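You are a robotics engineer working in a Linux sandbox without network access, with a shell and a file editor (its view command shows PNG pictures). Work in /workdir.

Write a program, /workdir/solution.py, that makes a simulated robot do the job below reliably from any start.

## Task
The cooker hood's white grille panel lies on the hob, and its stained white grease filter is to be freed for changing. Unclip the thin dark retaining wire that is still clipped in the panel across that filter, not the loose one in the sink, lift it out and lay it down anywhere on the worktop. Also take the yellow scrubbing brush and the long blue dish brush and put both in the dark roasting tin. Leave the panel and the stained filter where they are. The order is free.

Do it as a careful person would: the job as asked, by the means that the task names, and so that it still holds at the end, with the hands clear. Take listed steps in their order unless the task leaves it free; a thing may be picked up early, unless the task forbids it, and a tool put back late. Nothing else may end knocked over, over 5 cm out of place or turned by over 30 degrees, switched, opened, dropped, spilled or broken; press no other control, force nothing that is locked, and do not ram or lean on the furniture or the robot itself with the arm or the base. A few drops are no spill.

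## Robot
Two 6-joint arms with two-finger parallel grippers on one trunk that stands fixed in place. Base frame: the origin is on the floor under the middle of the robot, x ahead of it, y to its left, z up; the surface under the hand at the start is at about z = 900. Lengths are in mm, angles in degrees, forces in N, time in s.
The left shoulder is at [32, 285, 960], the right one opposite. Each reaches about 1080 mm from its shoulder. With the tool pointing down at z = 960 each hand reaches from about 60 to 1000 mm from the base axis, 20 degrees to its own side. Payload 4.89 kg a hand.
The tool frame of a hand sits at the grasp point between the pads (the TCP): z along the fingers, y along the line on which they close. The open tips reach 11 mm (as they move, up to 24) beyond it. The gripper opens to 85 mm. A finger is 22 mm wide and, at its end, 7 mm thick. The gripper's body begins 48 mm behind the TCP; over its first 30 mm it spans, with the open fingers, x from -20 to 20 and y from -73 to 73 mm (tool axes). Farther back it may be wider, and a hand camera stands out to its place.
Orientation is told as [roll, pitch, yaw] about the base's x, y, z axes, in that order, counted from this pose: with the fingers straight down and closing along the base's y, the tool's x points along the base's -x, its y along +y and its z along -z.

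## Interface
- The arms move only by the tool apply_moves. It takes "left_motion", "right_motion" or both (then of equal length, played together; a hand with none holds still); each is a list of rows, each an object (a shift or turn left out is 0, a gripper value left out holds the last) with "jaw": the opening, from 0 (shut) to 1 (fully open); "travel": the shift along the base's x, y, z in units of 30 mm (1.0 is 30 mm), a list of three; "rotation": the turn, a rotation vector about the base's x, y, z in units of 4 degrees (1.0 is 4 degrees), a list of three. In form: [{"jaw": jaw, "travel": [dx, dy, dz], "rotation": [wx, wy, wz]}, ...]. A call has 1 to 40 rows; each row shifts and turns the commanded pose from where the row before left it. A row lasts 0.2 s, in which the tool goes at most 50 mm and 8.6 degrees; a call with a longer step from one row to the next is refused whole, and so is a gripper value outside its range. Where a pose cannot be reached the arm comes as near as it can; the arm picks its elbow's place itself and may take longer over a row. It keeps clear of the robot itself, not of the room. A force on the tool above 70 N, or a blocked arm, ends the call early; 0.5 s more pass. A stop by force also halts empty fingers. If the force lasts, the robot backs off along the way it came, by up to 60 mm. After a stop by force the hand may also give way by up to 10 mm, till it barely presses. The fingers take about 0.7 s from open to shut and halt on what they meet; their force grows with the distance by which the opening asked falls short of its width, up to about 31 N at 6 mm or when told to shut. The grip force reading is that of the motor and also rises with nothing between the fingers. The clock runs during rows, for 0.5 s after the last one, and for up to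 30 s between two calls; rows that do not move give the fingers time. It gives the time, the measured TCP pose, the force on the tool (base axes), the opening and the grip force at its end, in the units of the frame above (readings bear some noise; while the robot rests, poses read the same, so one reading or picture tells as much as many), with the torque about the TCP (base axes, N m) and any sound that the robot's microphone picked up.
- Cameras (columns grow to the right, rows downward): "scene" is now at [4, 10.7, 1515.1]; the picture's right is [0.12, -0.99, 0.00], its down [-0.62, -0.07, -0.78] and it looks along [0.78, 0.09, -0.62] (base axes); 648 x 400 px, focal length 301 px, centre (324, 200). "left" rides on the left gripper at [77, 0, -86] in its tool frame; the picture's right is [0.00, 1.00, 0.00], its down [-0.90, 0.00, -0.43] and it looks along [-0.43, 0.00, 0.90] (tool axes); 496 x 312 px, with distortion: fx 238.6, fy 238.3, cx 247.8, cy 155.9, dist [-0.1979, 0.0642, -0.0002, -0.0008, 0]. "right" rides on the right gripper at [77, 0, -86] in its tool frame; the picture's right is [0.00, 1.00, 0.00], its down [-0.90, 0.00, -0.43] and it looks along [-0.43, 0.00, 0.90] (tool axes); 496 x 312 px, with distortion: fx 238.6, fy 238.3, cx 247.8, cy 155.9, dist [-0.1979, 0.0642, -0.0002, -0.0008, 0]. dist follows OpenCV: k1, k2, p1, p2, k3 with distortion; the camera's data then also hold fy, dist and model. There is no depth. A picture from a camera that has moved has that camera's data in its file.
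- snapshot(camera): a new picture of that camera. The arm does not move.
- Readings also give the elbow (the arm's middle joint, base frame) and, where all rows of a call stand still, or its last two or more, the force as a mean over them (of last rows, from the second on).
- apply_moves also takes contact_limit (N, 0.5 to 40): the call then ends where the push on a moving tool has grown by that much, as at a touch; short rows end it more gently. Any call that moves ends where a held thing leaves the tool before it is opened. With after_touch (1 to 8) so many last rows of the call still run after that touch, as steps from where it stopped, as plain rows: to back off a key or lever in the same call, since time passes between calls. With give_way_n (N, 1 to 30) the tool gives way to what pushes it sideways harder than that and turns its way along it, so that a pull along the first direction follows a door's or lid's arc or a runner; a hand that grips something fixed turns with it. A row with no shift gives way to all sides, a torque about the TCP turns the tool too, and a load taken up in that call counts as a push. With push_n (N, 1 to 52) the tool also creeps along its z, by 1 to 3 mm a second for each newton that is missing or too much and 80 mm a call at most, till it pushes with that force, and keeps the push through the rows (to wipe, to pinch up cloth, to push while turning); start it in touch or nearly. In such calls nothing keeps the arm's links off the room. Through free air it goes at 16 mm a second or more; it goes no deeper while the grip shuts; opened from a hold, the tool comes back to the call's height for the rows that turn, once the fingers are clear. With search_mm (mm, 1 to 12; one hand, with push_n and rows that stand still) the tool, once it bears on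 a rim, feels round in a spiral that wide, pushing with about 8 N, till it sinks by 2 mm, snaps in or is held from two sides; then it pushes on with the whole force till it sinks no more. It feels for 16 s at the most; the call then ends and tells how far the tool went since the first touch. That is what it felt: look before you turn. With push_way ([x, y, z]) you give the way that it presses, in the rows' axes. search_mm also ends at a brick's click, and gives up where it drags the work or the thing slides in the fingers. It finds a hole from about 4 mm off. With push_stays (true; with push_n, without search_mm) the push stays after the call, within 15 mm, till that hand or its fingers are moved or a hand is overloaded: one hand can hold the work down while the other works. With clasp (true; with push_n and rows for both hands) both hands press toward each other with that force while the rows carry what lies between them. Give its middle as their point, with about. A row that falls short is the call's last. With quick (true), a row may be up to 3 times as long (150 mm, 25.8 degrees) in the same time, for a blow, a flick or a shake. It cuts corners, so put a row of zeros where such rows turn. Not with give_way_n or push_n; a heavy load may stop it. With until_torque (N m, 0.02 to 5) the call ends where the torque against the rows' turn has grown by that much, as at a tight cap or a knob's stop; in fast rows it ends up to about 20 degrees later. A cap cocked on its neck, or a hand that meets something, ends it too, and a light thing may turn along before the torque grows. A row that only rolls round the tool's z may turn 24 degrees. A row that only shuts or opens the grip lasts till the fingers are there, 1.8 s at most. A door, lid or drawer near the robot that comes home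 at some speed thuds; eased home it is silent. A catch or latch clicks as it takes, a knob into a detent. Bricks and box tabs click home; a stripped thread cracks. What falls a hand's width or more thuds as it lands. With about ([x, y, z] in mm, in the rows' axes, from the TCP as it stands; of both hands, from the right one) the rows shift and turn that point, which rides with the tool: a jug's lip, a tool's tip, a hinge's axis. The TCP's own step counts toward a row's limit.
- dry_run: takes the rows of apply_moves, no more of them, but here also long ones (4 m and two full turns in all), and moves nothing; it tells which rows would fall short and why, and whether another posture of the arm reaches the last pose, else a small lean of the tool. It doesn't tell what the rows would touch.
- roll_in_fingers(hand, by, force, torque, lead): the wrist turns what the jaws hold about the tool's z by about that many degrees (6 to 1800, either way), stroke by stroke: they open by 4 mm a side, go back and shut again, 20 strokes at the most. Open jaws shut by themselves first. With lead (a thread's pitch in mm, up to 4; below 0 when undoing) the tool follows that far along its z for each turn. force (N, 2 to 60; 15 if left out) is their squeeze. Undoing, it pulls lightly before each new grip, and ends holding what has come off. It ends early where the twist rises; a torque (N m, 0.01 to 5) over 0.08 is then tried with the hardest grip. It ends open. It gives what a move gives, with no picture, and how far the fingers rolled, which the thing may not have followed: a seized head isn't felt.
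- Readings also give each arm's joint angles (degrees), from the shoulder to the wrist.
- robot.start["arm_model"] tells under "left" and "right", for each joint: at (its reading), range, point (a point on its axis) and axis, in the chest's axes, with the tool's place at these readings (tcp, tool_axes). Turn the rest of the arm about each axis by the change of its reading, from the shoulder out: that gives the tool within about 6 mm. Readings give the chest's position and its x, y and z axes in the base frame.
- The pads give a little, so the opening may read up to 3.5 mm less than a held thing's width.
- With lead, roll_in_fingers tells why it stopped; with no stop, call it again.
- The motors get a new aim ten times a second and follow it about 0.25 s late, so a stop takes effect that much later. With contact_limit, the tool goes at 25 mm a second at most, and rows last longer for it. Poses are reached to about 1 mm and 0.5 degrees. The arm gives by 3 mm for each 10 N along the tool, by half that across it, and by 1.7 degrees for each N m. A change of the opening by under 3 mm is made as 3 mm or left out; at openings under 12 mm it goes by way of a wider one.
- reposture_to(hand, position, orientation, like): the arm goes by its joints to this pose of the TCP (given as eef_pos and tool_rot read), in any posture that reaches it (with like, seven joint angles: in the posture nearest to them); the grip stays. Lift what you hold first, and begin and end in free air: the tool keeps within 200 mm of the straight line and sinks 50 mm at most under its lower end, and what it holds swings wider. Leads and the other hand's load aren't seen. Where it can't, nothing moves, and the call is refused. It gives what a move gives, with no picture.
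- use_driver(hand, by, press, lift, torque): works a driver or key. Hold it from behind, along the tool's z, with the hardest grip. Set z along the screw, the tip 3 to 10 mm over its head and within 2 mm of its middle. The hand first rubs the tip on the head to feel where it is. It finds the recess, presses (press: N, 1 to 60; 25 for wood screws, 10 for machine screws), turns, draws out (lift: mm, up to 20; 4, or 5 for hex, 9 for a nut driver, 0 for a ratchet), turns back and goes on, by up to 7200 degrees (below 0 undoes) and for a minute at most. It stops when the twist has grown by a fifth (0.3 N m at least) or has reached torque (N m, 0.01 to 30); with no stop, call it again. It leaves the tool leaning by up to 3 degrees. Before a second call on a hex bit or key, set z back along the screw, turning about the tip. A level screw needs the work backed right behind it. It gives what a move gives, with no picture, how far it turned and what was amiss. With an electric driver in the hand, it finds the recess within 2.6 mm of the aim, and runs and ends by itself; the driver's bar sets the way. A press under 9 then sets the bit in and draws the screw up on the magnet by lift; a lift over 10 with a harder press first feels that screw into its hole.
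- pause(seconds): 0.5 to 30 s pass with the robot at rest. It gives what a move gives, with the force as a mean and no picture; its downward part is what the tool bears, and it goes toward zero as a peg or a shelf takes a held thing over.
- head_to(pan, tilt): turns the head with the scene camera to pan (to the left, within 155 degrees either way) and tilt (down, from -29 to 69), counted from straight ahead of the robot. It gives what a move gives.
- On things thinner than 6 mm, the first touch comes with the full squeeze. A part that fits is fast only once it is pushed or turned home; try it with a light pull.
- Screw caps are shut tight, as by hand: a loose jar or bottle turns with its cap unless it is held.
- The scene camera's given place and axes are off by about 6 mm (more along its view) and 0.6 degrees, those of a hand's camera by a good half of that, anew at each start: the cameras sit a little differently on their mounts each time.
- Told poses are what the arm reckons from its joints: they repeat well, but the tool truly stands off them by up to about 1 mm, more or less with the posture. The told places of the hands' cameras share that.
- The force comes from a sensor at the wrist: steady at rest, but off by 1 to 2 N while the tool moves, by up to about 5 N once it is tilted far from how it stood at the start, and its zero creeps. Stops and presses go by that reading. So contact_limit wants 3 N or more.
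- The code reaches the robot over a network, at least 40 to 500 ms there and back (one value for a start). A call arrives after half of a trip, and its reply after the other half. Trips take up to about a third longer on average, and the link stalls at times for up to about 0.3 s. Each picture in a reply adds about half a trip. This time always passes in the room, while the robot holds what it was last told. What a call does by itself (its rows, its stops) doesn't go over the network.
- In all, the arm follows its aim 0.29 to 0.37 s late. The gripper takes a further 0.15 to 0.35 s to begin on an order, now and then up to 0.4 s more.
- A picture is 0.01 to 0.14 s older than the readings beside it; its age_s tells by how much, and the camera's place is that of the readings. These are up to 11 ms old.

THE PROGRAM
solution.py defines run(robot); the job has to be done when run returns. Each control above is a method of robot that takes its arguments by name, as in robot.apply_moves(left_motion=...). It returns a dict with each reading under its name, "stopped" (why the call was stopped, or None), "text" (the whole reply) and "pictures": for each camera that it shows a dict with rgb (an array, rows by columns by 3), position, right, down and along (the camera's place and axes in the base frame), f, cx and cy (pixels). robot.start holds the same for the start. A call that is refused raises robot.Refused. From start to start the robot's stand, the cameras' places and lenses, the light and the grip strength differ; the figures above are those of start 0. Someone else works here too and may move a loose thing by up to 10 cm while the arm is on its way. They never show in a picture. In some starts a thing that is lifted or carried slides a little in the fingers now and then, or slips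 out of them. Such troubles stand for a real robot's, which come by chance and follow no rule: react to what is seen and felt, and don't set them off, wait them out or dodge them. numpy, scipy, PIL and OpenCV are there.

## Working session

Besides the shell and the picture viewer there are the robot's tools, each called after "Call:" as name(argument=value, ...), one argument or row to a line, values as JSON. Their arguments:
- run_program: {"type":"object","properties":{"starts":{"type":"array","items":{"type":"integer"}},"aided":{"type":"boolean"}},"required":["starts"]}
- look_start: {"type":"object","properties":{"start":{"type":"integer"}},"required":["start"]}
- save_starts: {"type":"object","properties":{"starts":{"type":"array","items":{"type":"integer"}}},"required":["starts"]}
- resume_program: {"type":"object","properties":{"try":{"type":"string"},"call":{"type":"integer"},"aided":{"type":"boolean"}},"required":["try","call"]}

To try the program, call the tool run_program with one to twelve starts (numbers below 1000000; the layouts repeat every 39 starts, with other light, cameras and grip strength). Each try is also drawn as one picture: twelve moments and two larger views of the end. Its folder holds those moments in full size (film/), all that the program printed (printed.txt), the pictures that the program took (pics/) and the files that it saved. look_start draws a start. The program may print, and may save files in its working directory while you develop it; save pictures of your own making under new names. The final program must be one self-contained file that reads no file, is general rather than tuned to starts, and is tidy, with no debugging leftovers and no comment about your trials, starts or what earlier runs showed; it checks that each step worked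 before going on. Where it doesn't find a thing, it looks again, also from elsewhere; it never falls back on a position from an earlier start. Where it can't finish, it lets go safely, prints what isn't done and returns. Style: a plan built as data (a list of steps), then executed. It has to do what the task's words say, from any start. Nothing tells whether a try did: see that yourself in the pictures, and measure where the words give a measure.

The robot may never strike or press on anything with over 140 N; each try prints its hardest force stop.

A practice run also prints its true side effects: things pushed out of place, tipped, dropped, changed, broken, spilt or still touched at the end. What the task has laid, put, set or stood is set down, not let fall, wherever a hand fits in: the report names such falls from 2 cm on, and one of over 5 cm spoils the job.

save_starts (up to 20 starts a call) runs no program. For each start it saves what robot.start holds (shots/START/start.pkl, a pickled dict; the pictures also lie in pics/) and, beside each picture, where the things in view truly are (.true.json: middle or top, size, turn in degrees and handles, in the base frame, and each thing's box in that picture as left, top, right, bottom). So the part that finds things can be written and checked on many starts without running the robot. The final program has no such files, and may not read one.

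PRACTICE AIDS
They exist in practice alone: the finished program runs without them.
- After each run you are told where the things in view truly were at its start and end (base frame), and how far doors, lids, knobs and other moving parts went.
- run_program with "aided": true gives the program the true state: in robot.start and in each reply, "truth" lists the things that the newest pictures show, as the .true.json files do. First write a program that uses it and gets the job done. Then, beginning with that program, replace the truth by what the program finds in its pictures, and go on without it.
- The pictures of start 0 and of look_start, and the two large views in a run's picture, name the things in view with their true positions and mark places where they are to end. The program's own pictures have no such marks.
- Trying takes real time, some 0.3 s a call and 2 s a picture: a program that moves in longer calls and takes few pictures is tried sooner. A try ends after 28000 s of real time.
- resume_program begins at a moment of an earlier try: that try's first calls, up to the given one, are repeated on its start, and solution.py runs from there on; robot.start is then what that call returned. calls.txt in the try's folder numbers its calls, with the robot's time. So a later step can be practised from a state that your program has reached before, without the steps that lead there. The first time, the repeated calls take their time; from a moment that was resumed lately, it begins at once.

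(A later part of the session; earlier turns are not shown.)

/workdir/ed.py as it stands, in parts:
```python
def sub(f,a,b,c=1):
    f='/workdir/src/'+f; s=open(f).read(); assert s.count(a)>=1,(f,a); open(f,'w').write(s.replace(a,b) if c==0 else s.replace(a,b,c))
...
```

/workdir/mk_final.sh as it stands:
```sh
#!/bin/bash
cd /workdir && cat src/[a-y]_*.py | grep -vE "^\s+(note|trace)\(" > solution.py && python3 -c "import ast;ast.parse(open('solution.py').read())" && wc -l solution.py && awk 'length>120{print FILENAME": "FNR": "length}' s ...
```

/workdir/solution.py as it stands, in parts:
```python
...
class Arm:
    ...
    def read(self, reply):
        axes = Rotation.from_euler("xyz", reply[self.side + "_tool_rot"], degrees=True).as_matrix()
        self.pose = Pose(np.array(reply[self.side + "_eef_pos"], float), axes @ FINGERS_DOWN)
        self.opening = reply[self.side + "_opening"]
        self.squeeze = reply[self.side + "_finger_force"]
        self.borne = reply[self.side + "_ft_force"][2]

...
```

View /workdir/runs/028_start118/film.png

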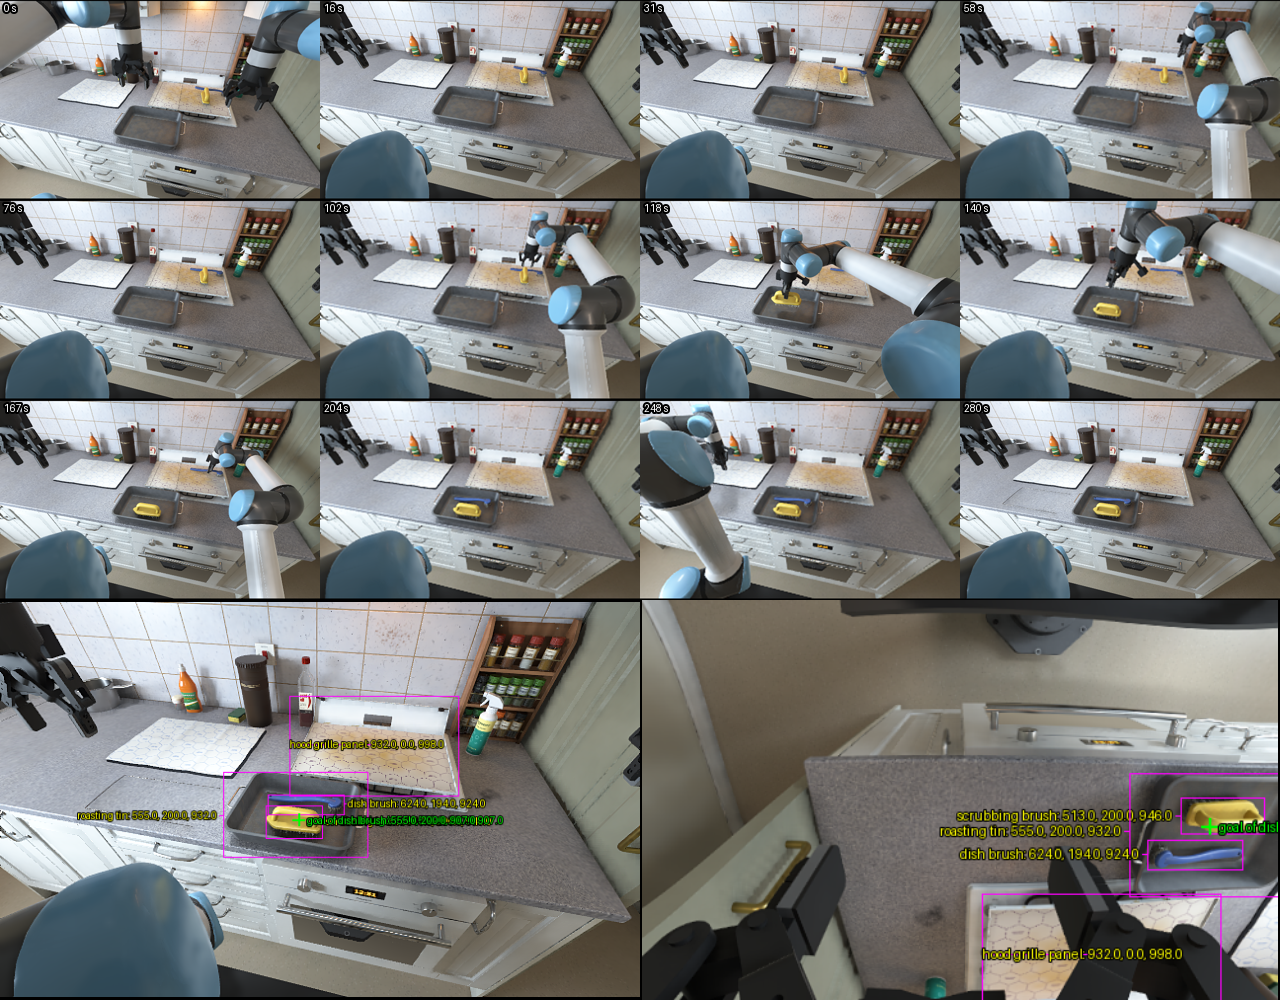

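```bash
cd /workdir && ./mk_final.sh; python3 - <<'EOF'
import ast,re,collections
s=open('solution.py').read(); t=ast.parse(s)
names=collections.Counter(re.findall(r'[A-Za-z_]\w*',s))
defs=set()
for n in ast.walk(t):
    if isinstance(n,(ast.FunctionDef,ast.ClassDef)): defs.add(n.name)
    if isinstance(n,ast.Name) and isinstance(n.ctx,ast.Store): defs.add(n.id)
    if isinstance(n,ast.Attribute) and isinstance(n.ctx,ast.Store): defs.add(n.attr)
    if isinstance(n,ast.alias): defs.add(n.asname or n.name)
print('used once:',[d for d in defs if names[d]<2])
for f in ast.walk(t):
    if isinstance(f,ast.FunctionDef):
        st={n.id for n in ast.walk(f) if isinstance(n,ast.Name) and isinstance(n.ctx,ast.Store)}|{a.arg for a in f.args.args}
        ld={n.id for n in ast.walk(f) if isinstance(n,ast.Name) and isinstance(n.ctx,ast.Load)}
        u=st-ld-{'_','self'}
        if u: print(f.name,u)
print(re.findall(r'.*(?:note|trace|open\(|truth|print).*',s))
EOF
sed -n '/^# -* the wire$/,/^# -* the arms/p' solution.py; sed -n '/    # ---- the wire/,$p' solution.py
```

```text
1374 solution.py
python3.13: No module named pyflakes
used once: ['run']
['            print(f"{task.goal}: {setback}")', '    print("Not done: " + "; ".join(undone) if undone else "Done.")']
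# ---------------------------------------------------------------- the wire

def thin_line(view, points, direction):
    """How much (0 to 1) a line through the points stands out from both its sides, and which are shown.
    The wire looks darker than what it lies on, but may glint where that is dark itself."""
    sight = points - view.camera.place
    gap = 1.2 + 1.8 * np.linalg.norm(sight, axis=-1, keepdims=True) / view.focal[0]
    aside = gap * unit(np.cross(direction, sight))
    middle, shown = view.sample(view.fine, points)
    sides = [view.sample(view.fine, points + way * aside)[0] for way in (1, -1)]
    darker, lighter = np.minimum(*sides) - middle, middle - np.maximum(*sides)
    glints = (np.maximum(*sides) < np.log(115)) & (lighter > darker)
    return np.clip(np.where(glints, lighter, darker) / 0.3, -0.5, 1) * shown, shown


def line_score(views, starts, ends, count=40):
    """How well straight lines between starts and ends match a thin dark line in all the views."""
    starts, ends = np.broadcast_arrays(starts, ends)
    direction = (ends - starts)[..., None, :]
    points = starts[..., None, :] + np.linspace(0, 1, count)[:, None] * direction
    found = [thin_line(view, points, direction) for view in views]
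    return np.mean([dark.sum(axis=-1) / np.maximum(shown.sum(axis=-1), count / 2) for dark, shown in found], axis=0)


def line_candidates(view, near, reach=300, count=8):
    """The ends of the clearest 200 mm stretches of thin dark line in a view, laid at the height of near."""
    cell = 1.5
    span = steps(-reach, reach, cell)
    light, shown = view.sample(view.fine, level_grid(span, span, 0) + near)
    flat = np.where(shown, light, np.nan).astype(np.float32)
    found = []
    for heading in range(180):
        middle = (len(span) - 1) / 2
        turned = cv2.warpAffine(flat, cv2.getRotationMatrix2D((middle, middle), -heading, 1), flat.shape,
                                borderValue=np.nan)
        dark = np.minimum(np.roll(turned, 3, axis=1), np.roll(turned, -3, axis=1)) - turned
        score = cv2.blur(np.nan_to_num(np.clip(dark / 0.3, -0.5, 1)), (1, int(200 / cell)))
        for _ in range(3):
            i, j = peak(score)
            found.append((score[i, j], near + turn(UP, heading) @ [span[i], span[j], 0], level(heading)))
            score[:, max(j - 6, 0):j + 7] = -1
    lines = []
    for _, place, direction in sorted(found, key=lambda line: -line[0]):
        if all(np.linalg.norm(np.cross(place - other, along)) > 15 or abs(direction @ along) < 0.95
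               for other, along in lines):
            lines.append((place, direction))
    return [np.array([place - 100 * direction, place + 100 * direction]) for place, direction in lines[:count]]


def lift_line(views, ends, reach):
    """Of the lines in space that the first view shows as this one, with ends up to reach higher or lower,
    the one that the other views show too."""
    eye = views[0].camera.place
    rises = steps(-reach, reach, 1.5)[:, None]
    first, last = [end + (end - eye) * rises / (end[2] - eye[2]) for end in ends]
    score = line_score(views[1:], first[:, None], last[None], 24) - np.abs(rises - rises.T) / 400
    i, j = peak(score)
    return np.array([first[i], last[j]])


def trim_line(views, ends, reach, step):
    """A line with its ends moved sideways to where it matches the views best."""
    shifts = steps(-reach, reach, step)[:, None] * unit(np.cross(UP, ends[1] - ends[0]))
    score = blur(line_score(views, (ends[0] + shifts)[:, None], (ends[1] + shifts)[None]), 0.5 / step)
    i, j = peak(score)
    return np.array([ends[0] + shifts[i], ends[1] + shifts[j]]), score[i, j]


def fit_line(views, ends, aside, up):
    """A line with its ends moved so far sideways and up or down as suits the views best, and its score."""
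    ends, _ = trim_line(views[:1], ends, aside, 0.5)
    return trim_line(views, lift_line(views, ends, up), 2, 0.5)


def other_leg(views, ends):
    """The line beside a stretch of one leg that is most like the wire's other leg."""
    along = unit(ends[1] - ends[0])
    across = unit(np.cross(UP, along))
    rolls = np.radians(np.r_[steps(-40, 40, 0.3), steps(140, 220, 0.3)])[:, None]
    ways = np.cos(rolls) * across + np.sin(rolls) * np.cross(along, across)
    spans = (WIRE_SPAN + steps(-4, 4, 1))[:, None, None] * ways
    return ends + spans[peak(line_score(views, ends[0] + spans, ends[1] + spans, 24))]


def whole_legs(views, stretches, clear):
    """Stretches of both legs drawn out to where the legs end and the bar between them lies."""
    way = steps(-380, 380, 1)[:, None]
    lines = [ends.mean(axis=0) + way * unit(ends[1] - ends[0]) for ends in stretches]
    found = [thin_line(view, line, line[1] - line[0]) for line in lines for view in views]
    evidence = sum(dark - 0.4 * clear * shown for dark, shown in found) / len(views)
    bar = maximum_filter1d(line_score(views, *lines, 24), 7)
    half = WIRE_LENGTH // 2
    bar = np.maximum(np.roll(bar, half), np.roll(bar, -half))
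    evidence = np.convolve(evidence, np.ones(WIRE_LENGTH), "same") + 2 * WIRE_SPAN * np.maximum(bar - 0.2, 0)
    middle = half + np.argmax(evidence[half:-half])
    return [line[[middle - half, middle + half - 1]] for line in lines]


def find_wire(views, near):
    """How clearly the views show the wire, and its pose: the origin in its middle, x along its legs, y from leg
    to leg."""
    best = (0.0, None)
    for ends in line_candidates(views[0], np.r_[near[:2], WORKTOP + HOB_HEIGHT]):
        ends, clear = fit_line(views, ends, 1, 58)
        if clear <= 0.5 * best[0]:
            continue
        stretches = [ends, trim_line(views, other_leg(views, ends), 3, 0.5)[0]]
        legs, scores = zip(*[fit_line(views, leg, 5, 9) for leg in whole_legs(views, stretches, clear)])
        bar = max(trim_line(views, np.array(corners), 5, 1)[1] for corners in zip(*legs))
        score = min(scores) + 0.4 * bar
        if score > best[0]:
            along = unit(np.diff(legs, axis=1).sum(axis=(0, 1)))
            normal = unit(np.cross(along, (legs[1] - legs[0]).mean(axis=0)))
            axes = np.column_stack([along, np.cross(normal, along), normal])
            best = (score, Pose(np.mean(legs, axis=(0, 1)), axes))
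    return best


# ---------------------------------------------------------------- the arms
    # ---- the wire

    def locate_wire(self):
        """Looks from place to place, over the filter and the worktop beside it, till the wire shows clearly."""
        arm = self.left
        view = self.overview()
        self.worktops.append(bare_worktop(view, self.tin))
        round_filter = self.filter + [[0, 110, 0], [0, -110, 0], [-60, 430, -25], [-220, 330, -25], [-220, 600, -50],
                                      [-350, 700, -50]]
        best = (0.4, None)
        for near in [*self.wire_places, *round_filter]:
            first = arm.viewpoint(near, 250)
            poses = [first.shifted(shift) for shift in ([-15, 0, 0], [-60, 80, -10], [-100, -60, -25])]
            views = arm.look_from([arm.within_reach(pose) for pose in poses])
            best = max(best, find_wire(views, near), key=lambda found: found[0])
            if best[0] > 0.55:
                break
        self.wire = best[1]
        if not self.wire:
            raise Setback("the wire is not to be seen")
        self.wire_places = [self.wire.place]

    def wire_is_on_worktop(self):
        self.locate_wire()
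        outline = wire_outline(self.wire)
        room = np.max([room_at(worktop, outline) for worktop in self.worktops], axis=0)
        return outline[..., 2].mean() < WORKTOP + 15 and np.ptp(outline[..., 2]) < 30 and (room > 0).mean() > 0.8

    def reach_for_wire(self):
        """Brings the fingertips close over a leg of the wire and centres them on it."""
        arm = self.left
        tool = choose_pinch(arm, self.wire, np.vstack([self.obstacles(), tin_balls(self.tin)]))
        if not tool:
            raise Setback("the wire is out of reach")
        arm.travel(arm.within_reach(tool.shifted(70 * UP)), PINCH_OPENING)
        if arm.move(tool.shifted(18 * UP), step=5, feel=4):
            raise Setback("something is in the way of the fingers")
        along = self.wire.axes[:, 0] * np.sign(self.wire.axes[:, 0] @ tool.axes[:, 0])
        for _ in range(4):
            leg = tool.place - FINGER_TIP * UP + np.array([[0], [80]]) * along
            leg, clear = trim_line([arm.look()], leg, 9, 0.25)
            if clear < 0.45:
                raise Setback("the wire is not under the fingers")
            along = unit(leg[1] - leg[0])
            tool = Pose(leg[0] + FINGER_TIP * UP, tool_axes(heading_of(-along)))
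            miss = tool.inward(arm.pose.place)[1]
            if abs(miss) < 0.7:
                break
            arm.move(tool.shifted(15 * UP), step=4)
        self.spot = tool

    def feel_wire(self):
        """Takes the wire's height by touching it with shut fingers, which spares the soft filter under it.
        A loose wire with air under it gives way unfelt, and is pinched deeper."""
        arm, tool = self.left, self.spot
        arm.set_opening(0)
        arm.move(tool.shifted(9 * UP), tool.shifted(-10 * UP), step=(2, 0.6), feel=3.5)
        self.spot = Pose(np.r_[tool.place[:2], arm.pose.place[2] - PINCH_DEPTH], tool.axes)

    def pinch_wire(self):
        arm, tool = self.left, self.spot
        for _ in range(4):
            if arm.opening < 1.0:
                arm.move(tool.shifted((PINCH_DEPTH + 3) * UP))
            arm.holding = False
            arm.set_opening(PINCH_OPENING)
            arm.settle(tool)
            arm.grip()
            if arm.holding and arm.squeeze > 14:
                break
            if not arm.holding:
                tool = tool.shifted(-0.5 * UP)
        if not arm.holding or arm.opening > 4:
            arm.let_go()
            raise Setback("the fingers did not close on the wire")
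        self.held = self.wire.seen_from(arm.pose)

    def unclip_wire(self):
        arm, start = self.left, self.left.pose
        self.spot = choose_spot(arm, self.held, self.worktops[-1])
        if not self.spot:
            raise Setback("there is no bare worktop for the wire")
        if arm.move(start.shifted(14 * UP), step=1.5, feel=25):
            raise Setback("the wire does not come loose")
        tops = [start.shifted(190 * UP - back * level(arm.outward(start.place))) for back in steps(0, 150, 5)]
        arm.move(next((top for top in tops if arm.slack(top) > 6), tops[-1]), step=12)

    def lay_wire(self):
        """Carries the hanging wire over, stands its free leg on the worktop and tips it down flat."""
        arm, end = self.left, self.spot
        side = end.axes[:, 1] * np.sign(self.held.place[1])
        arc = [end.shifted(WIRE_SPAN * ((1 - np.cos(a)) * side + np.sin(a) * UP))
               for a in np.radians([84, 70, 56, 42, 28, 14, 4])]
        height = max(arm.pose.place[2] + 25, WORKTOP + 285)
        drawn_back = arm.pose.shifted(-75 * level(arm.outward(arm.pose.place)) + (height - arm.pose.place[2]) * UP)
        over = arc[0].shifted((height - arc[0].place[2]) * UP)
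        arm.move(drawn_back, over, arc[0].shifted(10 * UP), step=(15, 20, 14))
        arm.move(*arc, step=12)
        if not arm.move(end.shifted(-8 * UP), step=2, feel=3.5):
            raise Setback("the wire met no worktop")
        self.wire_places.insert(0, end.outward(self.held.place))
        arm.let_go()


# ---------------------------------------------------------------- the plan

@dataclass(frozen=True)
class Task:
    goal: str
    is_done: Callable
    steps: tuple
    things: tuple = ()


BRUSH_STEPS = (Job.locate_other_brush, Job.find_grip, Job.reach_for_brush, Job.grip_brush, Job.carry_brush,
               Job.set_brush_down)
WIRE_STEPS = (Job.reach_for_wire, Job.feel_wire, Job.pinch_wire, Job.unclip_wire, Job.lay_wire)

BEARINGS = Task("find the filter and the tin", Job.has_bearings, (Job.find_filter_and_tin, Job.true_head_camera))
STOW_UPPER_BRUSH = Task("put the dish brush in the tin", Job.is_off_other_brush, BRUSH_STEPS, (DISH_BRUSH,))
STOW_SCRUBBING_BRUSH = Task("put the scrubbing brush in the tin", Job.is_in_tin, BRUSH_STEPS, (SCRUBBING_BRUSH,))
STOW_DISH_BRUSH = Task("put the dish brush in the tin", Job.is_in_tin, BRUSH_STEPS, (DISH_BRUSH,))
REMOVE_WIRE = Task("unclip the wire and lay it on the worktop", Job.wire_is_on_worktop, WIRE_STEPS)
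CLEAR_HANDS = Task("take the hands clear", Job.hands_are_clear, (Job.clear_hands,))

# The dish brush goes first if it lies across the other one. A task that is already done is only checked.
PLAN = [BEARINGS, STOW_UPPER_BRUSH, STOW_SCRUBBING_BRUSH, STOW_DISH_BRUSH, REMOVE_WIRE, CLEAR_HANDS]
ATTEMPTS = 8


def carry_out(job, task):
    """Works at a task till a fresh look shows it done; tells whether that came about."""
    for attempt in range(ATTEMPTS + 1):
        try:
            if task.is_done(job, *task.things):
                return True
            for step in task.steps if attempt < ATTEMPTS else ():
                step(job, *task.things)
        except (Setback, ValueError, job.robot.Refused) as setback:
            print(f"{task.goal}: {setback}")
            job.recover()
    return False


def run(robot):
    job = Job(robot)
    done = {task.goal: False for task in PLAN}
    for task in PLAN:
        done[task.goal] = carry_out(job, task)
        if not job.has_bearings():
            break
    undone = [goal for goal in done if not done[goal]]
    print("Not done: " + "; ".join(undone) if undone else "Done.")
```

```bash
cd /workdir && cat > e1.py <<'EOF'
from ed import *
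sub('c_wire.py','    gap = 1.2 + 1.8','    width = 1.2 + 1.8')
sub('c_wire.py','aside = gap * unit','aside = width * unit')
sub('c_wire.py','match a thin dark line in all','match a thin line in all')
sub('c_wire.py','[dark.sum(axis=-1) / np.maximum(shown.sum(axis=-1), count / 2) for dark, shown in found]','[line.sum(axis=-1) / np.maximum(shown.sum(axis=-1), count / 2) for line, shown in found]')
sub('c_wire.py','sum(dark - 0.4 * clear * shown for dark, shown in found)','sum(contrast - 0.4 * clear * shown for contrast, shown in found)')
sub('c_wire.py','to where it matches the views best."""','to where it matches the views best, and its score."""')
sub('f_job.py','''        round_filter = self.filter + [[0, 110, 0], [0, -110, 0], [-60, 430, -25], [-220, 330, -25], [-220, 600, -50],
                                      [-350, 700, -50]]
        best = (0.4, None)
        for near in [*self.wire_places, *round_filter]:''','''        on_filter = self.filter + [[0, 110, 0], [0, -110, 0]]
        beside_filter = self.filter + [[-60, 430, -25], [-220, 330, -25], [-220, 600, -50], [-350, 700, -50]]
        best = (0.4, None)
        for near in [*self.wire_places, *on_filter, *beside_filter]:''')
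EOF
python3 e1.py; ./mk_final.sh; grep -nE "#|\"\"\"" solution.py | grep -iE "trial|earlier|run |starts|debug|todo|test"; python3 -c "
import importlib.util as u; s=u.spec_from_file_location('s','solution.py'); m=u.module_from_spec(s); import sys; sys.modules['s']=m; s.loader.exec_module(m); print([t.goal for t in m.PLAN])"; cp solution.py final_v1.py; md5sum solution.py
```

```text
1374 solution.py
python3.13: No module named pyflakes
456:    """How well straight lines between starts and ends match a thin line in all the views."""
['find the filter and the tin', 'put the dish brush in the tin', 'put the scrubbing brush in the tin', 'put the dish brush in the tin', 'unclip the wire and lay it on the worktop', 'take the hands clear']
3f55b408e276120533c05f92edb31a95  solution.py
```

Call:
run_program(
  starts=[195,196,197,198,199,200,201,202,203,204,205,206],
)

```text
start 195: the program ran to its end; ended at 239 s after 104 calls; force stops 0; side effects: none; picture: runs/029_start195/film.png
truly, at the start (base frame, mm): hood grille panel middle [882.0, -50.0, 998.0], turned -90.0 degrees; scrubbing brush middle [837.0, -170.0, 991.0], turned 0.0 degrees; roasting tin middle [505.0, 150.0, 932.0], turned -90.0 degrees; dish brush middle [917.0, -217.0, 990.0], turned -92.0 degrees; front left knob middle [715.0, -312.0, 920.0], turned to 0.0 degrees (shut 0.0, open 170.0); oven temperature dial middle [347.0, -248.0, 806.0], turned to 0.0 degrees (shut 0.0, open 260.0)
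truly, at the end (base frame, mm): hood grille panel middle [882.0, -50.0, 998.0], turned -90.0 degrees; scrubbing brush middle [456.0, 147.0, 946.0], turned 89.0 degrees; roasting tin middle [505.0, 150.0, 932.0], turned -90.0 degrees; dish brush middle [557.0, 144.0, 924.0], turned -91.0 degrees
truly, parts that move: front left knob turns from 0 (shut) to 170 (open) degrees: 0 at the start, 0 to 0 on the way, 0 at the end; oven temperature dial turns from 0 (shut) to 260 (open) degrees: 0 at the start, 0 to 0 on the way, 0 at the end; left slide bolt slides from 0 (shut) to 12 (open) mm: 0 at the start, 0 to 0 on the way, 0 at the end; spray trigger turns from 0 (shut) to 20 (open) degrees: -0 at the start, -0 to -0 on the way, -0 at the end; back left knob turns from 0 (shut) to 170 (open) degrees: 0 at the start, 0 to 0 on the way, 0 at the end; back right knob turns from 0 (shut) to 170 (open) degrees: 0 at the start, 0 to 0 on the way, 0 at the end; front right knob turns from 0 (shut) to 170 (open) degrees: 0 at the start, 0 to 0 on the way, 0 at the end; oven mode dial turns from 0 (shut) to 270 (open) degrees: 0 at the start, 0 to 0 on the way, 0 at the end
Done.

start 196: the program ran to its end; ended at 354 s after 146 calls; force stops 0; side effects: none; picture: runs/029_start196/film.png
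truly, at the start (base frame, mm): hood grille panel middle [932.0, 0.0, 998.0], turned -90.0 degrees; scrubbing brush middle [887.0, -120.0, 991.0], turned 0.0 degrees; roasting tin middle [555.0, 200.0, 932.0], turned -90.0 degrees; dish brush middle [967.0, -167.0, 990.0], turned -92.0 degrees; front left knob middle [765.0, -262.0, 920.0], turned to 0.0 degrees (shut 0.0, open 170.0); oven mode dial middle [397.0, 142.0, 806.0], turned to 0.0 degrees (shut 0.0, open 270.0); oven temperature dial middle [397.0, -198.0, 806.0], turned to 0.0 degrees (shut 0.0, open 260.0)
truly, at the end (base frame, mm): hood grille panel middle [932.0, -1.0, 998.0], turned -90.0 degrees; scrubbing brush middle [507.0, 193.0, 946.0], turned 91.0 degrees; roasting tin middle [555.0, 200.0, 932.0], turned -90.0 degrees; dish brush middle [606.0, 190.0, 924.0], turned -93.0 degrees
truly, parts that move: front left knob turns from 0 (shut) to 170 (open) degrees: 0 at the start, 0 to 0 on the way, 0 at the end; oven mode dial turns from 0 (shut) to 270 (open) degrees: 0 at the start, 0 to 0 on the way, 0 at the end; oven temperature dial turns from 0 (shut) to 260 (open) degrees: 0 at the start, 0 to 0 on the way, 0 at the end; left slide bolt slides from 0 (shut) to 12 (open) mm: 0 at the start, 0 to 0 on the way, 0 at the end; spray trigger turns from 0 (shut) to 20 (open) degrees: -0 at the start, -0 to -0 on the way, -0 at the end; back left knob turns from 0 (shut) to 170 (open) degrees: 0 at the start, 0 to 0 on the way, 0 at the end; front right knob turns from 0 (shut) to 170 (open) degrees: 0 at the start, 0 to 0 on the way, 0 at the end; top drawer unit drawer slides from 0 (shut) to 475 (open) mm: 0 at the start, 0 to 0 on the way, 0 at the end
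put the scrubbing brush in the tin: it slipped out of the fingers
put the scrubbing brush in the tin: it slipped out of the fingers
Done.

start 197: the program ran to its end; ended at 254 s after 107 calls; force stops 0; side effects: none; picture: runs/029_start197/film.png
truly, at the start (base frame, mm): hood grille panel middle [882.0, 0.0, 998.0], turned -90.0 degrees; scrubbing brush middle [837.0, -120.0, 991.0], turned 0.0 degrees; roasting tin middle [505.0, 200.0, 932.0], turned -90.0 degrees; dish brush middle [917.0, -167.0, 990.0], turned -92.0 degrees; front left knob middle [715.0, -262.0, 920.0], turned to 0.0 degrees (shut 0.0, open 170.0); oven mode dial middle [347.0, 142.0, 806.0], turned to 0.0 degrees (shut 0.0, open 270.0); oven temperature dial middle [347.0, -198.0, 806.0], turned to 0.0 degrees (shut 0.0, open 260.0)
truly, at the end (base frame, mm): hood grille panel middle [882.0, 0.0, 998.0], turned -90.0 degrees; scrubbing brush middle [461.0, 197.0, 946.0], turned 90.0 degrees; roasting tin middle [505.0, 200.0, 932.0], turned -90.0 degrees; dish brush middle [564.0, 193.0, 924.0], turned -91.0 degrees
truly, parts that move: front left knob turns from 0 (shut) to 170 (open) degrees: 0 at the start, 0 to 0 on the way, 0 at the end; oven mode dial turns from 0 (shut) to 270 (open) degrees: 0 at the start, 0 to 0 on the way, 0 at the end; oven temperature dial turns from 0 (shut) to 260 (open) degrees: 0 at the start, 0 to 0 on the way, 0 at the end; left slide bolt slides from 0 (shut) to 12 (open) mm: 0 at the start, 0 to 0 on the way, 0 at the end; spray trigger turns from 0 (shut) to 20 (open) degrees: -0 at the start, -0 to -0 on the way, -0 at the end; back left knob turns from 0 (shut) to 170 (open) degrees: 0 at the start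, 0 to 0 on the way, 0 at the end; back right knob turns from 0 (shut) to 170 (open) degrees: 0 at the start, 0 to 0 on the way, 0 at the end; front right knob turns from 0 (shut) to 170 (open) degrees: 0 at the start, 0 to 0 on the way, 0 at the end
Done.

start 198: the program ran to its end; ended at 242 s after 103 calls; force stops 0; side effects: none; picture: runs/029_start198/film.png
truly, at the start (base frame, mm): hood grille panel middle [882.0, -50.0, 998.0], turned -90.0 degrees; scrubbing brush middle [837.0, -170.0, 991.0], turned 0.0 degrees; roasting tin middle [505.0, 150.0, 932.0], turned -90.0 degrees; dish brush middle [917.0, -217.0, 990.0], turned -92.0 degrees; front left knob middle [715.0, -312.0, 920.0], turned to 0.0 degrees (shut 0.0, open 170.0); oven temperature dial middle [347.0, -248.0, 806.0], turned to 0.0 degrees (shut 0.0, open 260.0); oven mode dial middle [347.0, 92.0, 806.0], turned to 0.0 degrees (shut 0.0, open 270.0)
truly, at the end (base frame, mm): hood grille panel middle [883.0, -48.0, 998.0], turned -90.0 degrees; scrubbing brush middle [461.0, 148.0, 946.0], turned 90.0 degrees; roasting tin middle [505.0, 150.0, 932.0], turned -90.0 degrees; dish brush middle [562.0, 142.0, 924.0], turned -91.0 degrees
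truly, parts that move: front left knob turns from 0 (shut) to 170 (open) degrees: 0 at the start, 0 to 0 on the way, 0 at the end; oven temperature dial turns from 0 (shut) to 260 (open) degrees: 0 at the start, 0 to 0 on the way, 0 at the end; oven mode dial turns from 0 (shut) to 270 (open) degrees: 0 at the start, 0 to 0 on the way, 0 at the end; spray trigger turns from 0 (shut) to 20 (open) degrees: -0 at the start, -0 to -0 on the way, -0 at the end; left slide bolt slides from 0 (shut) to 12 (open) mm: 0 at the start, 0 to 0 on the way, 0 at the end; back left knob turns from 0 (shut) to 170 (open) degrees: 0 at the start, 0 to 0 on the way, 0 at the end; back right knob turns from 0 (shut) to 170 (open) degrees: 0 at the start, 0 to 0 on the way, 0 at the end; front right knob turns from 0 (shut) to 170 (open) degrees: 0 at the start, 0 to 0 on the way, 0 at the end
Done.

start 199: the program ran to its end; ended at 224 s after 103 calls; force stops 0; side effects: none; picture: runs/029_start199/film.png
truly, at the start (base frame, mm): hood grille panel middle [932.0, 0.0, 998.0], turned -90.0 degrees; scrubbing brush middle [887.0, -120.0, 991.0], turned 0.0 degrees; roasting tin middle [555.0, 200.0, 932.0], turned -90.0 degrees; dish brush middle [967.0, -167.0, 990.0], turned -92.0 degrees; front left knob middle [765.0, -262.0, 920.0], turned to 0.0 degrees (shut 0.0, open 170.0); oven mode dial middle [397.0, 142.0, 806.0], turned to 0.0 degrees (shut 0.0, open 270.0)
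truly, at the end (base frame, mm): hood grille panel middle [932.0, 0.0, 998.0], turned -90.0 degrees; scrubbing brush middle [504.0, 195.0, 946.0], turned 90.0 degrees; roasting tin middle [555.0, 200.0, 932.0], turned -90.0 degrees; dish brush middle [607.0, 196.0, 924.0], turned -97.0 degrees
truly, parts that move: front left knob turns from 0 (shut) to 170 (open) degrees: 0 at the start, 0 to 0 on the way, 0 at the end; oven mode dial turns from 0 (shut) to 270 (open) degrees: 0 at the start, 0 to 0 on the way, 0 at the end; left slide bolt slides from 0 (shut) to 12 (open) mm: 0 at the start, 0 to 0 on the way, 0 at the end; spray trigger turns from 0 (shut) to 20 (open) degrees: -0 at the start, -0 to -0 on the way, -0 at the end; back left knob turns from 0 (shut) to 170 (open) degrees: 0 at the start, 0 to 0 on the way, 0 at the end; front right knob turns from 0 (shut) to 170 (open) degrees: 0 at the start, 0 to 0 on the way, 0 at the end; top drawer unit drawer slides from 0 (shut) to 475 (open) mm: 0 at the start, 0 to 0 on the way, 0 at the end; oven temperature dial turns from 0 (shut) to 260 (open) degrees: 0 at the start, 0 to 0 on the way, 0 at the end
Done.

start 200: the program ran to its end; ended at 312 s after 123 calls; force stops 0; side effects: none; picture: runs/029_start200/film.png
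truly, at the start (base frame, mm): hood grille panel middle [882.0, 0.0, 998.0], turned -90.0 degrees; scrubbing brush middle [837.0, -120.0, 991.0], turned 0.0 degrees; roasting tin middle [505.0, 200.0, 932.0], turned -90.0 degrees; dish brush middle [917.0, -167.0, 990.0], turned -92.0 degrees; front left knob middle [715.0, -262.0, 920.0], turned to 0.0 degrees (shut 0.0, open 170.0); oven temperature dial middle [347.0, -198.0, 806.0], turned to 0.0 degrees (shut 0.0, open 260.0)
truly, at the end (base frame, mm): hood grille panel middle [882.0, 1.0, 998.0], turned -90.0 degrees; scrubbing brush middle [455.0, 192.0, 946.0], turned -90.0 degrees; roasting tin middle [505.0, 200.0, 932.0], turned -90.0 degrees; dish brush middle [557.0, 193.0, 924.0], turned -90.0 degrees
truly, parts that move: front left knob turns from 0 (shut) to 170 (open) degrees: 0 at the start, 0 to 0 on the way, 0 at the end; oven temperature dial turns from 0 (shut) to 260 (open) degrees: 0 at the start, 0 to 0 on the way, 0 at the end; spray trigger turns from 0 (shut) to 20 (open) degrees: -0 at the start, -0 to -0 on the way, -0 at the end; left slide bolt slides from 0 (shut) to 12 (open) mm: 0 at the start, 0 to 0 on the way, 0 at the end; back left knob turns from 0 (shut) to 170 (open) degrees: 0 at the start, 0 to 0 on the way, 0 at the end; back right knob turns from 0 (shut) to 170 (open) degrees: 0 at the start, 0 to 0 on the way, 0 at the end; front right knob turns from 0 (shut) to 170 (open) degrees: 0 at the start, 0 to 0 on the way, 0 at the end; oven mode dial turns from 0 (shut) to 270 (open) degrees: 0 at the start, 0 to 0 on the way, 0 at the end
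put the scrubbing brush in the tin: it slipped out of the fingers
Done.

start 201: the program ran to its end; ended at 238 s after 105 calls; force stops 0; side effects: none; picture: runs/029_start201/film.png
truly, at the start (base frame, mm): hood grille panel middle [882.0, -50.0, 998.0], turned -90.0 degrees; scrubbing brush middle [837.0, -170.0, 991.0], turned 0.0 degrees; roasting tin middle [505.0, 150.0, 932.0], turned -90.0 degrees; dish brush middle [917.0, -217.0, 990.0], turned -92.0 degrees
truly, at the end (base frame, mm): hood grille panel middle [882.0, -50.0, 998.0], turned -90.0 degrees; scrubbing brush middle [462.0, 144.0, 946.0], turned 90.0 degrees; roasting tin middle [505.0, 150.0, 932.0], turned -90.0 degrees; dish brush middle [561.0, 142.0, 924.0], turned -90.0 degrees
truly, parts that move: front left knob turns from 0 (shut) to 170 (open) degrees: 0 at the start, 0 to 0 on the way, 0 at the end; left slide bolt slides from 0 (shut) to 12 (open) mm: 0 at the start, 0 to 0 on the way, 0 at the end; spray trigger turns from 0 (shut) to 20 (open) degrees: -0 at the start, -0 to -0 on the way, -0 at the end; back left knob turns from 0 (shut) to 170 (open) degrees: 0 at the start, 0 to 0 on the way, 0 at the end; back right knob turns from 0 (shut) to 170 (open) degrees: 0 at the start, 0 to 0 on the way, 0 at the end; front right knob turns from 0 (shut) to 170 (open) degrees: 0 at the start, 0 to 0 on the way, 0 at the end; oven mode dial turns from 0 (shut) to 270 (open) degrees: 0 at the start, 0 to 0 on the way, 0 at the end; top drawer unit drawer slides from 0 (shut) to 475 (open) mm: 0 at the start, 0 to 0 on the way, 0 at the end
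Done.

start 202: the program ran to its end; ended at 252 s after 103 calls; force stops 0; side effects: none; picture: runs/029_start202/film.png
truly, at the start (base frame, mm): hood grille panel middle [932.0, 0.0, 998.0], turned -90.0 degrees; scrubbing brush middle [887.0, -120.0, 991.0], turned 0.0 degrees; roasting tin middle [555.0, 200.0, 932.0], turned -90.0 degrees; dish brush middle [967.0, -167.0, 990.0], turned -92.0 degrees; oven temperature dial middle [397.0, -198.0, 806.0], turned to 0.0 degrees (shut 0.0, open 260.0)
truly, at the end (base frame, mm): hood grille panel middle [931.0, 1.0, 998.0], turned -90.0 degrees; scrubbing brush middle [507.0, 200.0, 946.0], turned 90.0 degrees; roasting tin middle [555.0, 200.0, 932.0], turned -90.0 degrees; dish brush middle [608.0, 195.0, 924.0], turned -92.0 degrees
truly, parts that move: oven temperature dial turns from 0 (shut) to 260 (open) degrees: 0 at the start, 0 to 0 on the way, 0 at the end; oven mode dial turns from 0 (shut) to 270 (open) degrees: 0 at the start, 0 to 0 on the way, 0 at the end; left slide bolt slides from 0 (shut) to 12 (open) mm: 0 at the start, 0 to 0 on the way, 0 at the end; spray trigger turns from 0 (shut) to 20 (open) degrees: -0 at the start, -0 to -0 on the way, -0 at the end; back left knob turns from 0 (shut) to 170 (open) degrees: 0 at the start, 0 to 0 on the way, 0 at the end; back right knob turns from 0 (shut) to 170 (open) degrees: 0 at the start, 0 to 0 on the way, 0 at the end; front right knob turns from 0 (shut) to 170 (open) degrees: 0 at the start, 0 to 0 on the way, 0 at the end; top drawer unit drawer slides from 0 (shut) to 475 (open) mm: 0 at the start, 0 to 0 on the way, 0 at the end
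Done.

start 203: the program ran to its end; ended at 232 s after 105 calls; force stops 0; side effects: none; picture: runs/029_start203/film.png
truly, at the start (base frame, mm): hood grille panel middle [882.0, 0.0, 998.0], turned -90.0 degrees; scrubbing brush middle [837.0, -120.0, 991.0], turned 0.0 degrees; roasting tin middle [505.0, 200.0, 932.0], turned -90.0 degrees; dish brush middle [917.0, -167.0, 990.0], turned -92.0 degrees; oven mode dial middle [347.0, 142.0, 806.0], turned to 0.0 degrees (shut 0.0, open 270.0); retaining wire middle [861.0, 147.0, 954.0], turned -90.0 degrees; front left knob middle [715.0, -262.0, 920.0], turned to 0.0 degrees (shut 0.0, open 170.0); oven temperature dial middle [347.0, -198.0, 806.0], turned to 0.0 degrees (shut 0.0, open 260.0)
truly, at the end (base frame, mm): hood grille panel middle [883.0, 1.0, 998.0], turned -90.0 degrees; scrubbing brush middle [459.0, 193.0, 946.0], turned -91.0 degrees; roasting tin middle [505.0, 200.0, 932.0], turned -90.0 degrees; dish brush middle [561.0, 196.0, 924.0], turned -92.0 degrees
truly, parts that move: oven mode dial turns from 0 (shut) to 270 (open) degrees: 0 at the start, 0 to 0 on the way, 0 at the end; front left knob turns from 0 (shut) to 170 (open) degrees: 0 at the start, 0 to 0 on the way, 0 at the end; oven temperature dial turns from 0 (shut) to 260 (open) degrees: 0 at the start, 0 to 0 on the way, 0 at the end; left slide bolt slides from 0 (shut) to 12 (open) mm: 0 at the start, 0 to 0 on the way, 0 at the end; spray trigger turns from 0 (shut) to 20 (open) degrees: -0 at the start, -0 to -0 on the way, -0 at the end; back left knob turns from 0 (shut) to 170 (open) degrees: 0 at the start, 0 to 0 on the way, 0 at the end; back right knob turns from 0 (shut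) to 170 (open) degrees: 0 at the start, 0 to 0 on the way, 0 at the end; front right knob turns from 0 (shut) to 170 (open) degrees: 0 at the start, 0 to 0 on the way, 0 at the end
Done.

start 204: the program ran to its end; ended at 237 s after 103 calls; force stops 0; side effects: none; picture: runs/029_start204/film.png
truly, at the start (base frame, mm): hood grille panel middle [882.0, -50.0, 998.0], turned -90.0 degrees; scrubbing brush middle [837.0, -170.0, 991.0], turned 0.0 degrees; roasting tin middle [505.0, 150.0, 932.0], turned -90.0 degrees; dish brush middle [917.0, -217.0, 990.0], turned -92.0 degrees; oven mode dial middle [347.0, 92.0, 806.0], turned to 0.0 degrees (shut 0.0, open 270.0); retaining wire middle [861.0, 97.0, 954.0], turned -90.0 degrees
truly, at the end (base frame, mm): hood grille panel middle [882.0, -51.0, 998.0], turned -90.0 degrees; scrubbing brush middle [459.0, 150.0, 946.0], turned 90.0 degrees; roasting tin middle [505.0, 150.0, 932.0], turned -90.0 degrees; dish brush middle [559.0, 144.0, 924.0], turned -90.0 degrees
truly, parts that move: oven mode dial turns from 0 (shut) to 270 (open) degrees: 0 at the start, 0 to 0 on the way, 0 at the end; spray trigger turns from 0 (shut) to 20 (open) degrees: -0 at the start, -0 to -0 on the way, -0 at the end; front left knob turns from 0 (shut) to 170 (open) degrees: 0 at the start, 0 to 0 on the way, 0 at the end; left slide bolt slides from 0 (shut) to 12 (open) mm: 0 at the start, 0 to 0 on the way, 0 at the end; back left knob turns from 0 (shut) to 170 (open) degrees: 0 at the start, 0 to 0 on the way, 0 at the end; back right knob turns from 0 (shut) to 170 (open) degrees: 0 at the start, 0 to 0 on the way, 0 at the end; front right knob turns from 0 (shut) to 170 (open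) degrees: 0 at the start, 0 to 0 on the way, 0 at the end; top drawer unit drawer slides from 0 (shut) to 475 (open) mm: 0 at the start, 0 to 0 on the way, 0 at the end
Done.

start 205: the program ran to its end; ended at 255 s after 107 calls; force stops 0; side effects: none; picture: runs/029_start205/film.png
truly, at the start (base frame, mm): hood grille panel middle [932.0, 0.0, 998.0], turned -90.0 degrees; scrubbing brush middle [887.0, -120.0, 991.0], turned 0.0 degrees; roasting tin middle [555.0, 200.0, 932.0], turned -90.0 degrees; dish brush middle [967.0, -167.0, 990.0], turned -92.0 degrees; oven temperature dial middle [397.0, -198.0, 806.0], turned to 0.0 degrees (shut 0.0, open 260.0); oven mode dial middle [397.0, 142.0, 806.0], turned to 0.0 degrees (shut 0.0, open 270.0)
truly, at the end (base frame, mm): hood grille panel middle [932.0, 0.0, 998.0], turned -90.0 degrees; scrubbing brush middle [512.0, 195.0, 946.0], turned 90.0 degrees; roasting tin middle [555.0, 200.0, 932.0], turned -90.0 degrees; dish brush middle [614.0, 193.0, 924.0], turned -92.0 degrees
truly, parts that move: oven temperature dial turns from 0 (shut) to 260 (open) degrees: 0 at the start, 0 to 0 on the way, 0 at the end; oven mode dial turns from 0 (shut) to 270 (open) degrees: 0 at the start, 0 to 0 on the way, 0 at the end; front left knob turns from 0 (shut) to 170 (open) degrees: 0 at the start, 0 to 0 on the way, 0 at the end; left slide bolt slides from 0 (shut) to 12 (open) mm: 0 at the start, 0 to 0 on the way, 0 at the end; spray trigger turns from 0 (shut) to 20 (open) degrees: -0 at the start, -0 to -0 on the way, -0 at the end; back left knob turns from 0 (shut) to 170 (open) degrees: 0 at the start, 0 to 0 on the way, 0 at the end; front right knob turns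 from 0 (shut) to 170 (open) degrees: 0 at the start, 0 to 0 on the way, 0 at the end; top drawer unit drawer slides from 0 (shut) to 475 (open) mm: 0 at the start, 0 to 0 on the way, 0 at the end
Done.

start 206: the program ran to its end; ended at 273 s after 104 calls; force stops 0; side effects: none; picture: runs/029_start206/film.png
truly, at the start (base frame, mm): hood grille panel middle [882.0, 0.0, 998.0], turned -90.0 degrees; scrubbing brush middle [837.0, -120.0, 991.0], turned 0.0 degrees; roasting tin middle [505.0, 200.0, 932.0], turned -90.0 degrees; dish brush middle [917.0, -167.0, 990.0], turned -92.0 degrees; front left knob middle [715.0, -262.0, 920.0], turned to 0.0 degrees (shut 0.0, open 170.0); oven temperature dial middle [347.0, -198.0, 806.0], turned to 0.0 degrees (shut 0.0, open 260.0)
truly, at the end (base frame, mm): hood grille panel middle [882.0, 0.0, 998.0], turned -90.0 degrees; scrubbing brush middle [461.0, 196.0, 946.0], turned 90.0 degrees; roasting tin middle [505.0, 200.0, 932.0], turned -90.0 degrees; dish brush middle [563.0, 192.0, 924.0], turned -90.0 degrees
truly, parts that move: front left knob turns from 0 (shut) to 170 (open) degrees: 0 at the start, 0 to 0 on the way, 0 at the end; oven temperature dial turns from 0 (shut) to 260 (open) degrees: 0 at the start, 0 to 0 on the way, 0 at the end; oven mode dial turns from 0 (shut) to 270 (open) degrees: 0 at the start, 0 to 0 on the way, 0 at the end; left slide bolt slides from 0 (shut) to 12 (open) mm: 0 at the start, 0 to 0 on the way, 0 at the end; spray trigger turns from 0 (shut) to 20 (open) degrees: -0 at the start, -0 to -0 on the way, -0 at the end; back left knob turns from 0 (shut) to 170 (open) degrees: 0 at the start, 0 to 0 on the way, 0 at the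 end; back right knob turns from 0 (shut) to 170 (open) degrees: 0 at the start, 0 to 0 on the way, 0 at the end; front right knob turns from 0 (shut) to 170 (open) degrees: 0 at the start, 0 to 0 on the way, 0 at the end
Done.
```

```bash
cd /workdir && md5sum solution.py final_v1.py && ls runs | grep '^029' && ls runs/029_start195 && ls runs/029_start195/film && ls runs/029_start195/pics | tail -8 && cat sheet.py
```

```text
3f55b408e276120533c05f92edb31a95  solution.py
3f55b408e276120533c05f92edb31a95  final_v1.py
029_start195
029_start196
029_start197
029_start198
029_start199
029_start200
029_start201
029_start202
029_start203
029_start204
029_start205
029_start206
calls.txt
film
film.png
pics
printed.txt
solution.py
00_0s.png
01_16s.png
02_30s.png
03_52s.png
04_70s.png
05_91s.png
06_111s.png
07_129s.png
08_145s.png
09_172s.png
10_208s.png
11_239s.png
120_scene.json
120_scene.png
122_left.json
122_left.png
124_left.json
124_left.png
126_left.json
126_left.png
import sys,cv2,numpy as np,glob,os
out,cols,k=sys.argv[1],int(sys.argv[2]),float(sys.argv[3])
ims=[]
for f in sys.argv[4:]:
    im=cv2.resize(cv2.imread(f),None,fx=k,fy=k,interpolation=cv2.INTER_CUBIC if k>=1 else cv2.INTER_AREA)
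    cv2.putText(im,'/'.join(f.split('/')[-2:])[-34:],(5,15),0,0.5,(0,0,255),1); ims.append(im)
H=max(i.shape[0] for i in ims);W=max(i.shape[1] for i in ims)
rows=-(-len(ims)//cols)
o=np.zeros((rows*H,cols*W,3),np.uint8)
for n,i in enumerate(ims): o[n//cols*H:n//cols*H+i.shape[0],n%cols*W:n%cols*W+i.shape[1]]=i
cv2.imwrite(out,o)
```

```bash
cd /workdir && files=$(for d in runs/029_start*; do ls $d/pics/*_left.png | sort | tail -1; done) && python3 - <<'E' $files
import sys,cv2,numpy as np
ims=[]
for f in sys.argv[1:]:
    im=cv2.imread(f)
    cv2.putText(im,f.split('/')[1][-8:]+' '+f.split('/')[-1],(5,15),0,0.5,(0,0,255),1); ims.append(im)
H,W=ims[0].shape[:2]
o=np.zeros((4*H,3*W,3),np.uint8)
for n,i in enumerate(ims): o[n//3*H:(n//3+1)*H,n%3*W:(n%3+1)*W]=i
cv2.imwrite('v/a.png',o)
E
cat runs/029_start195/printed.txt | tail -20
```

```text
Done.
```

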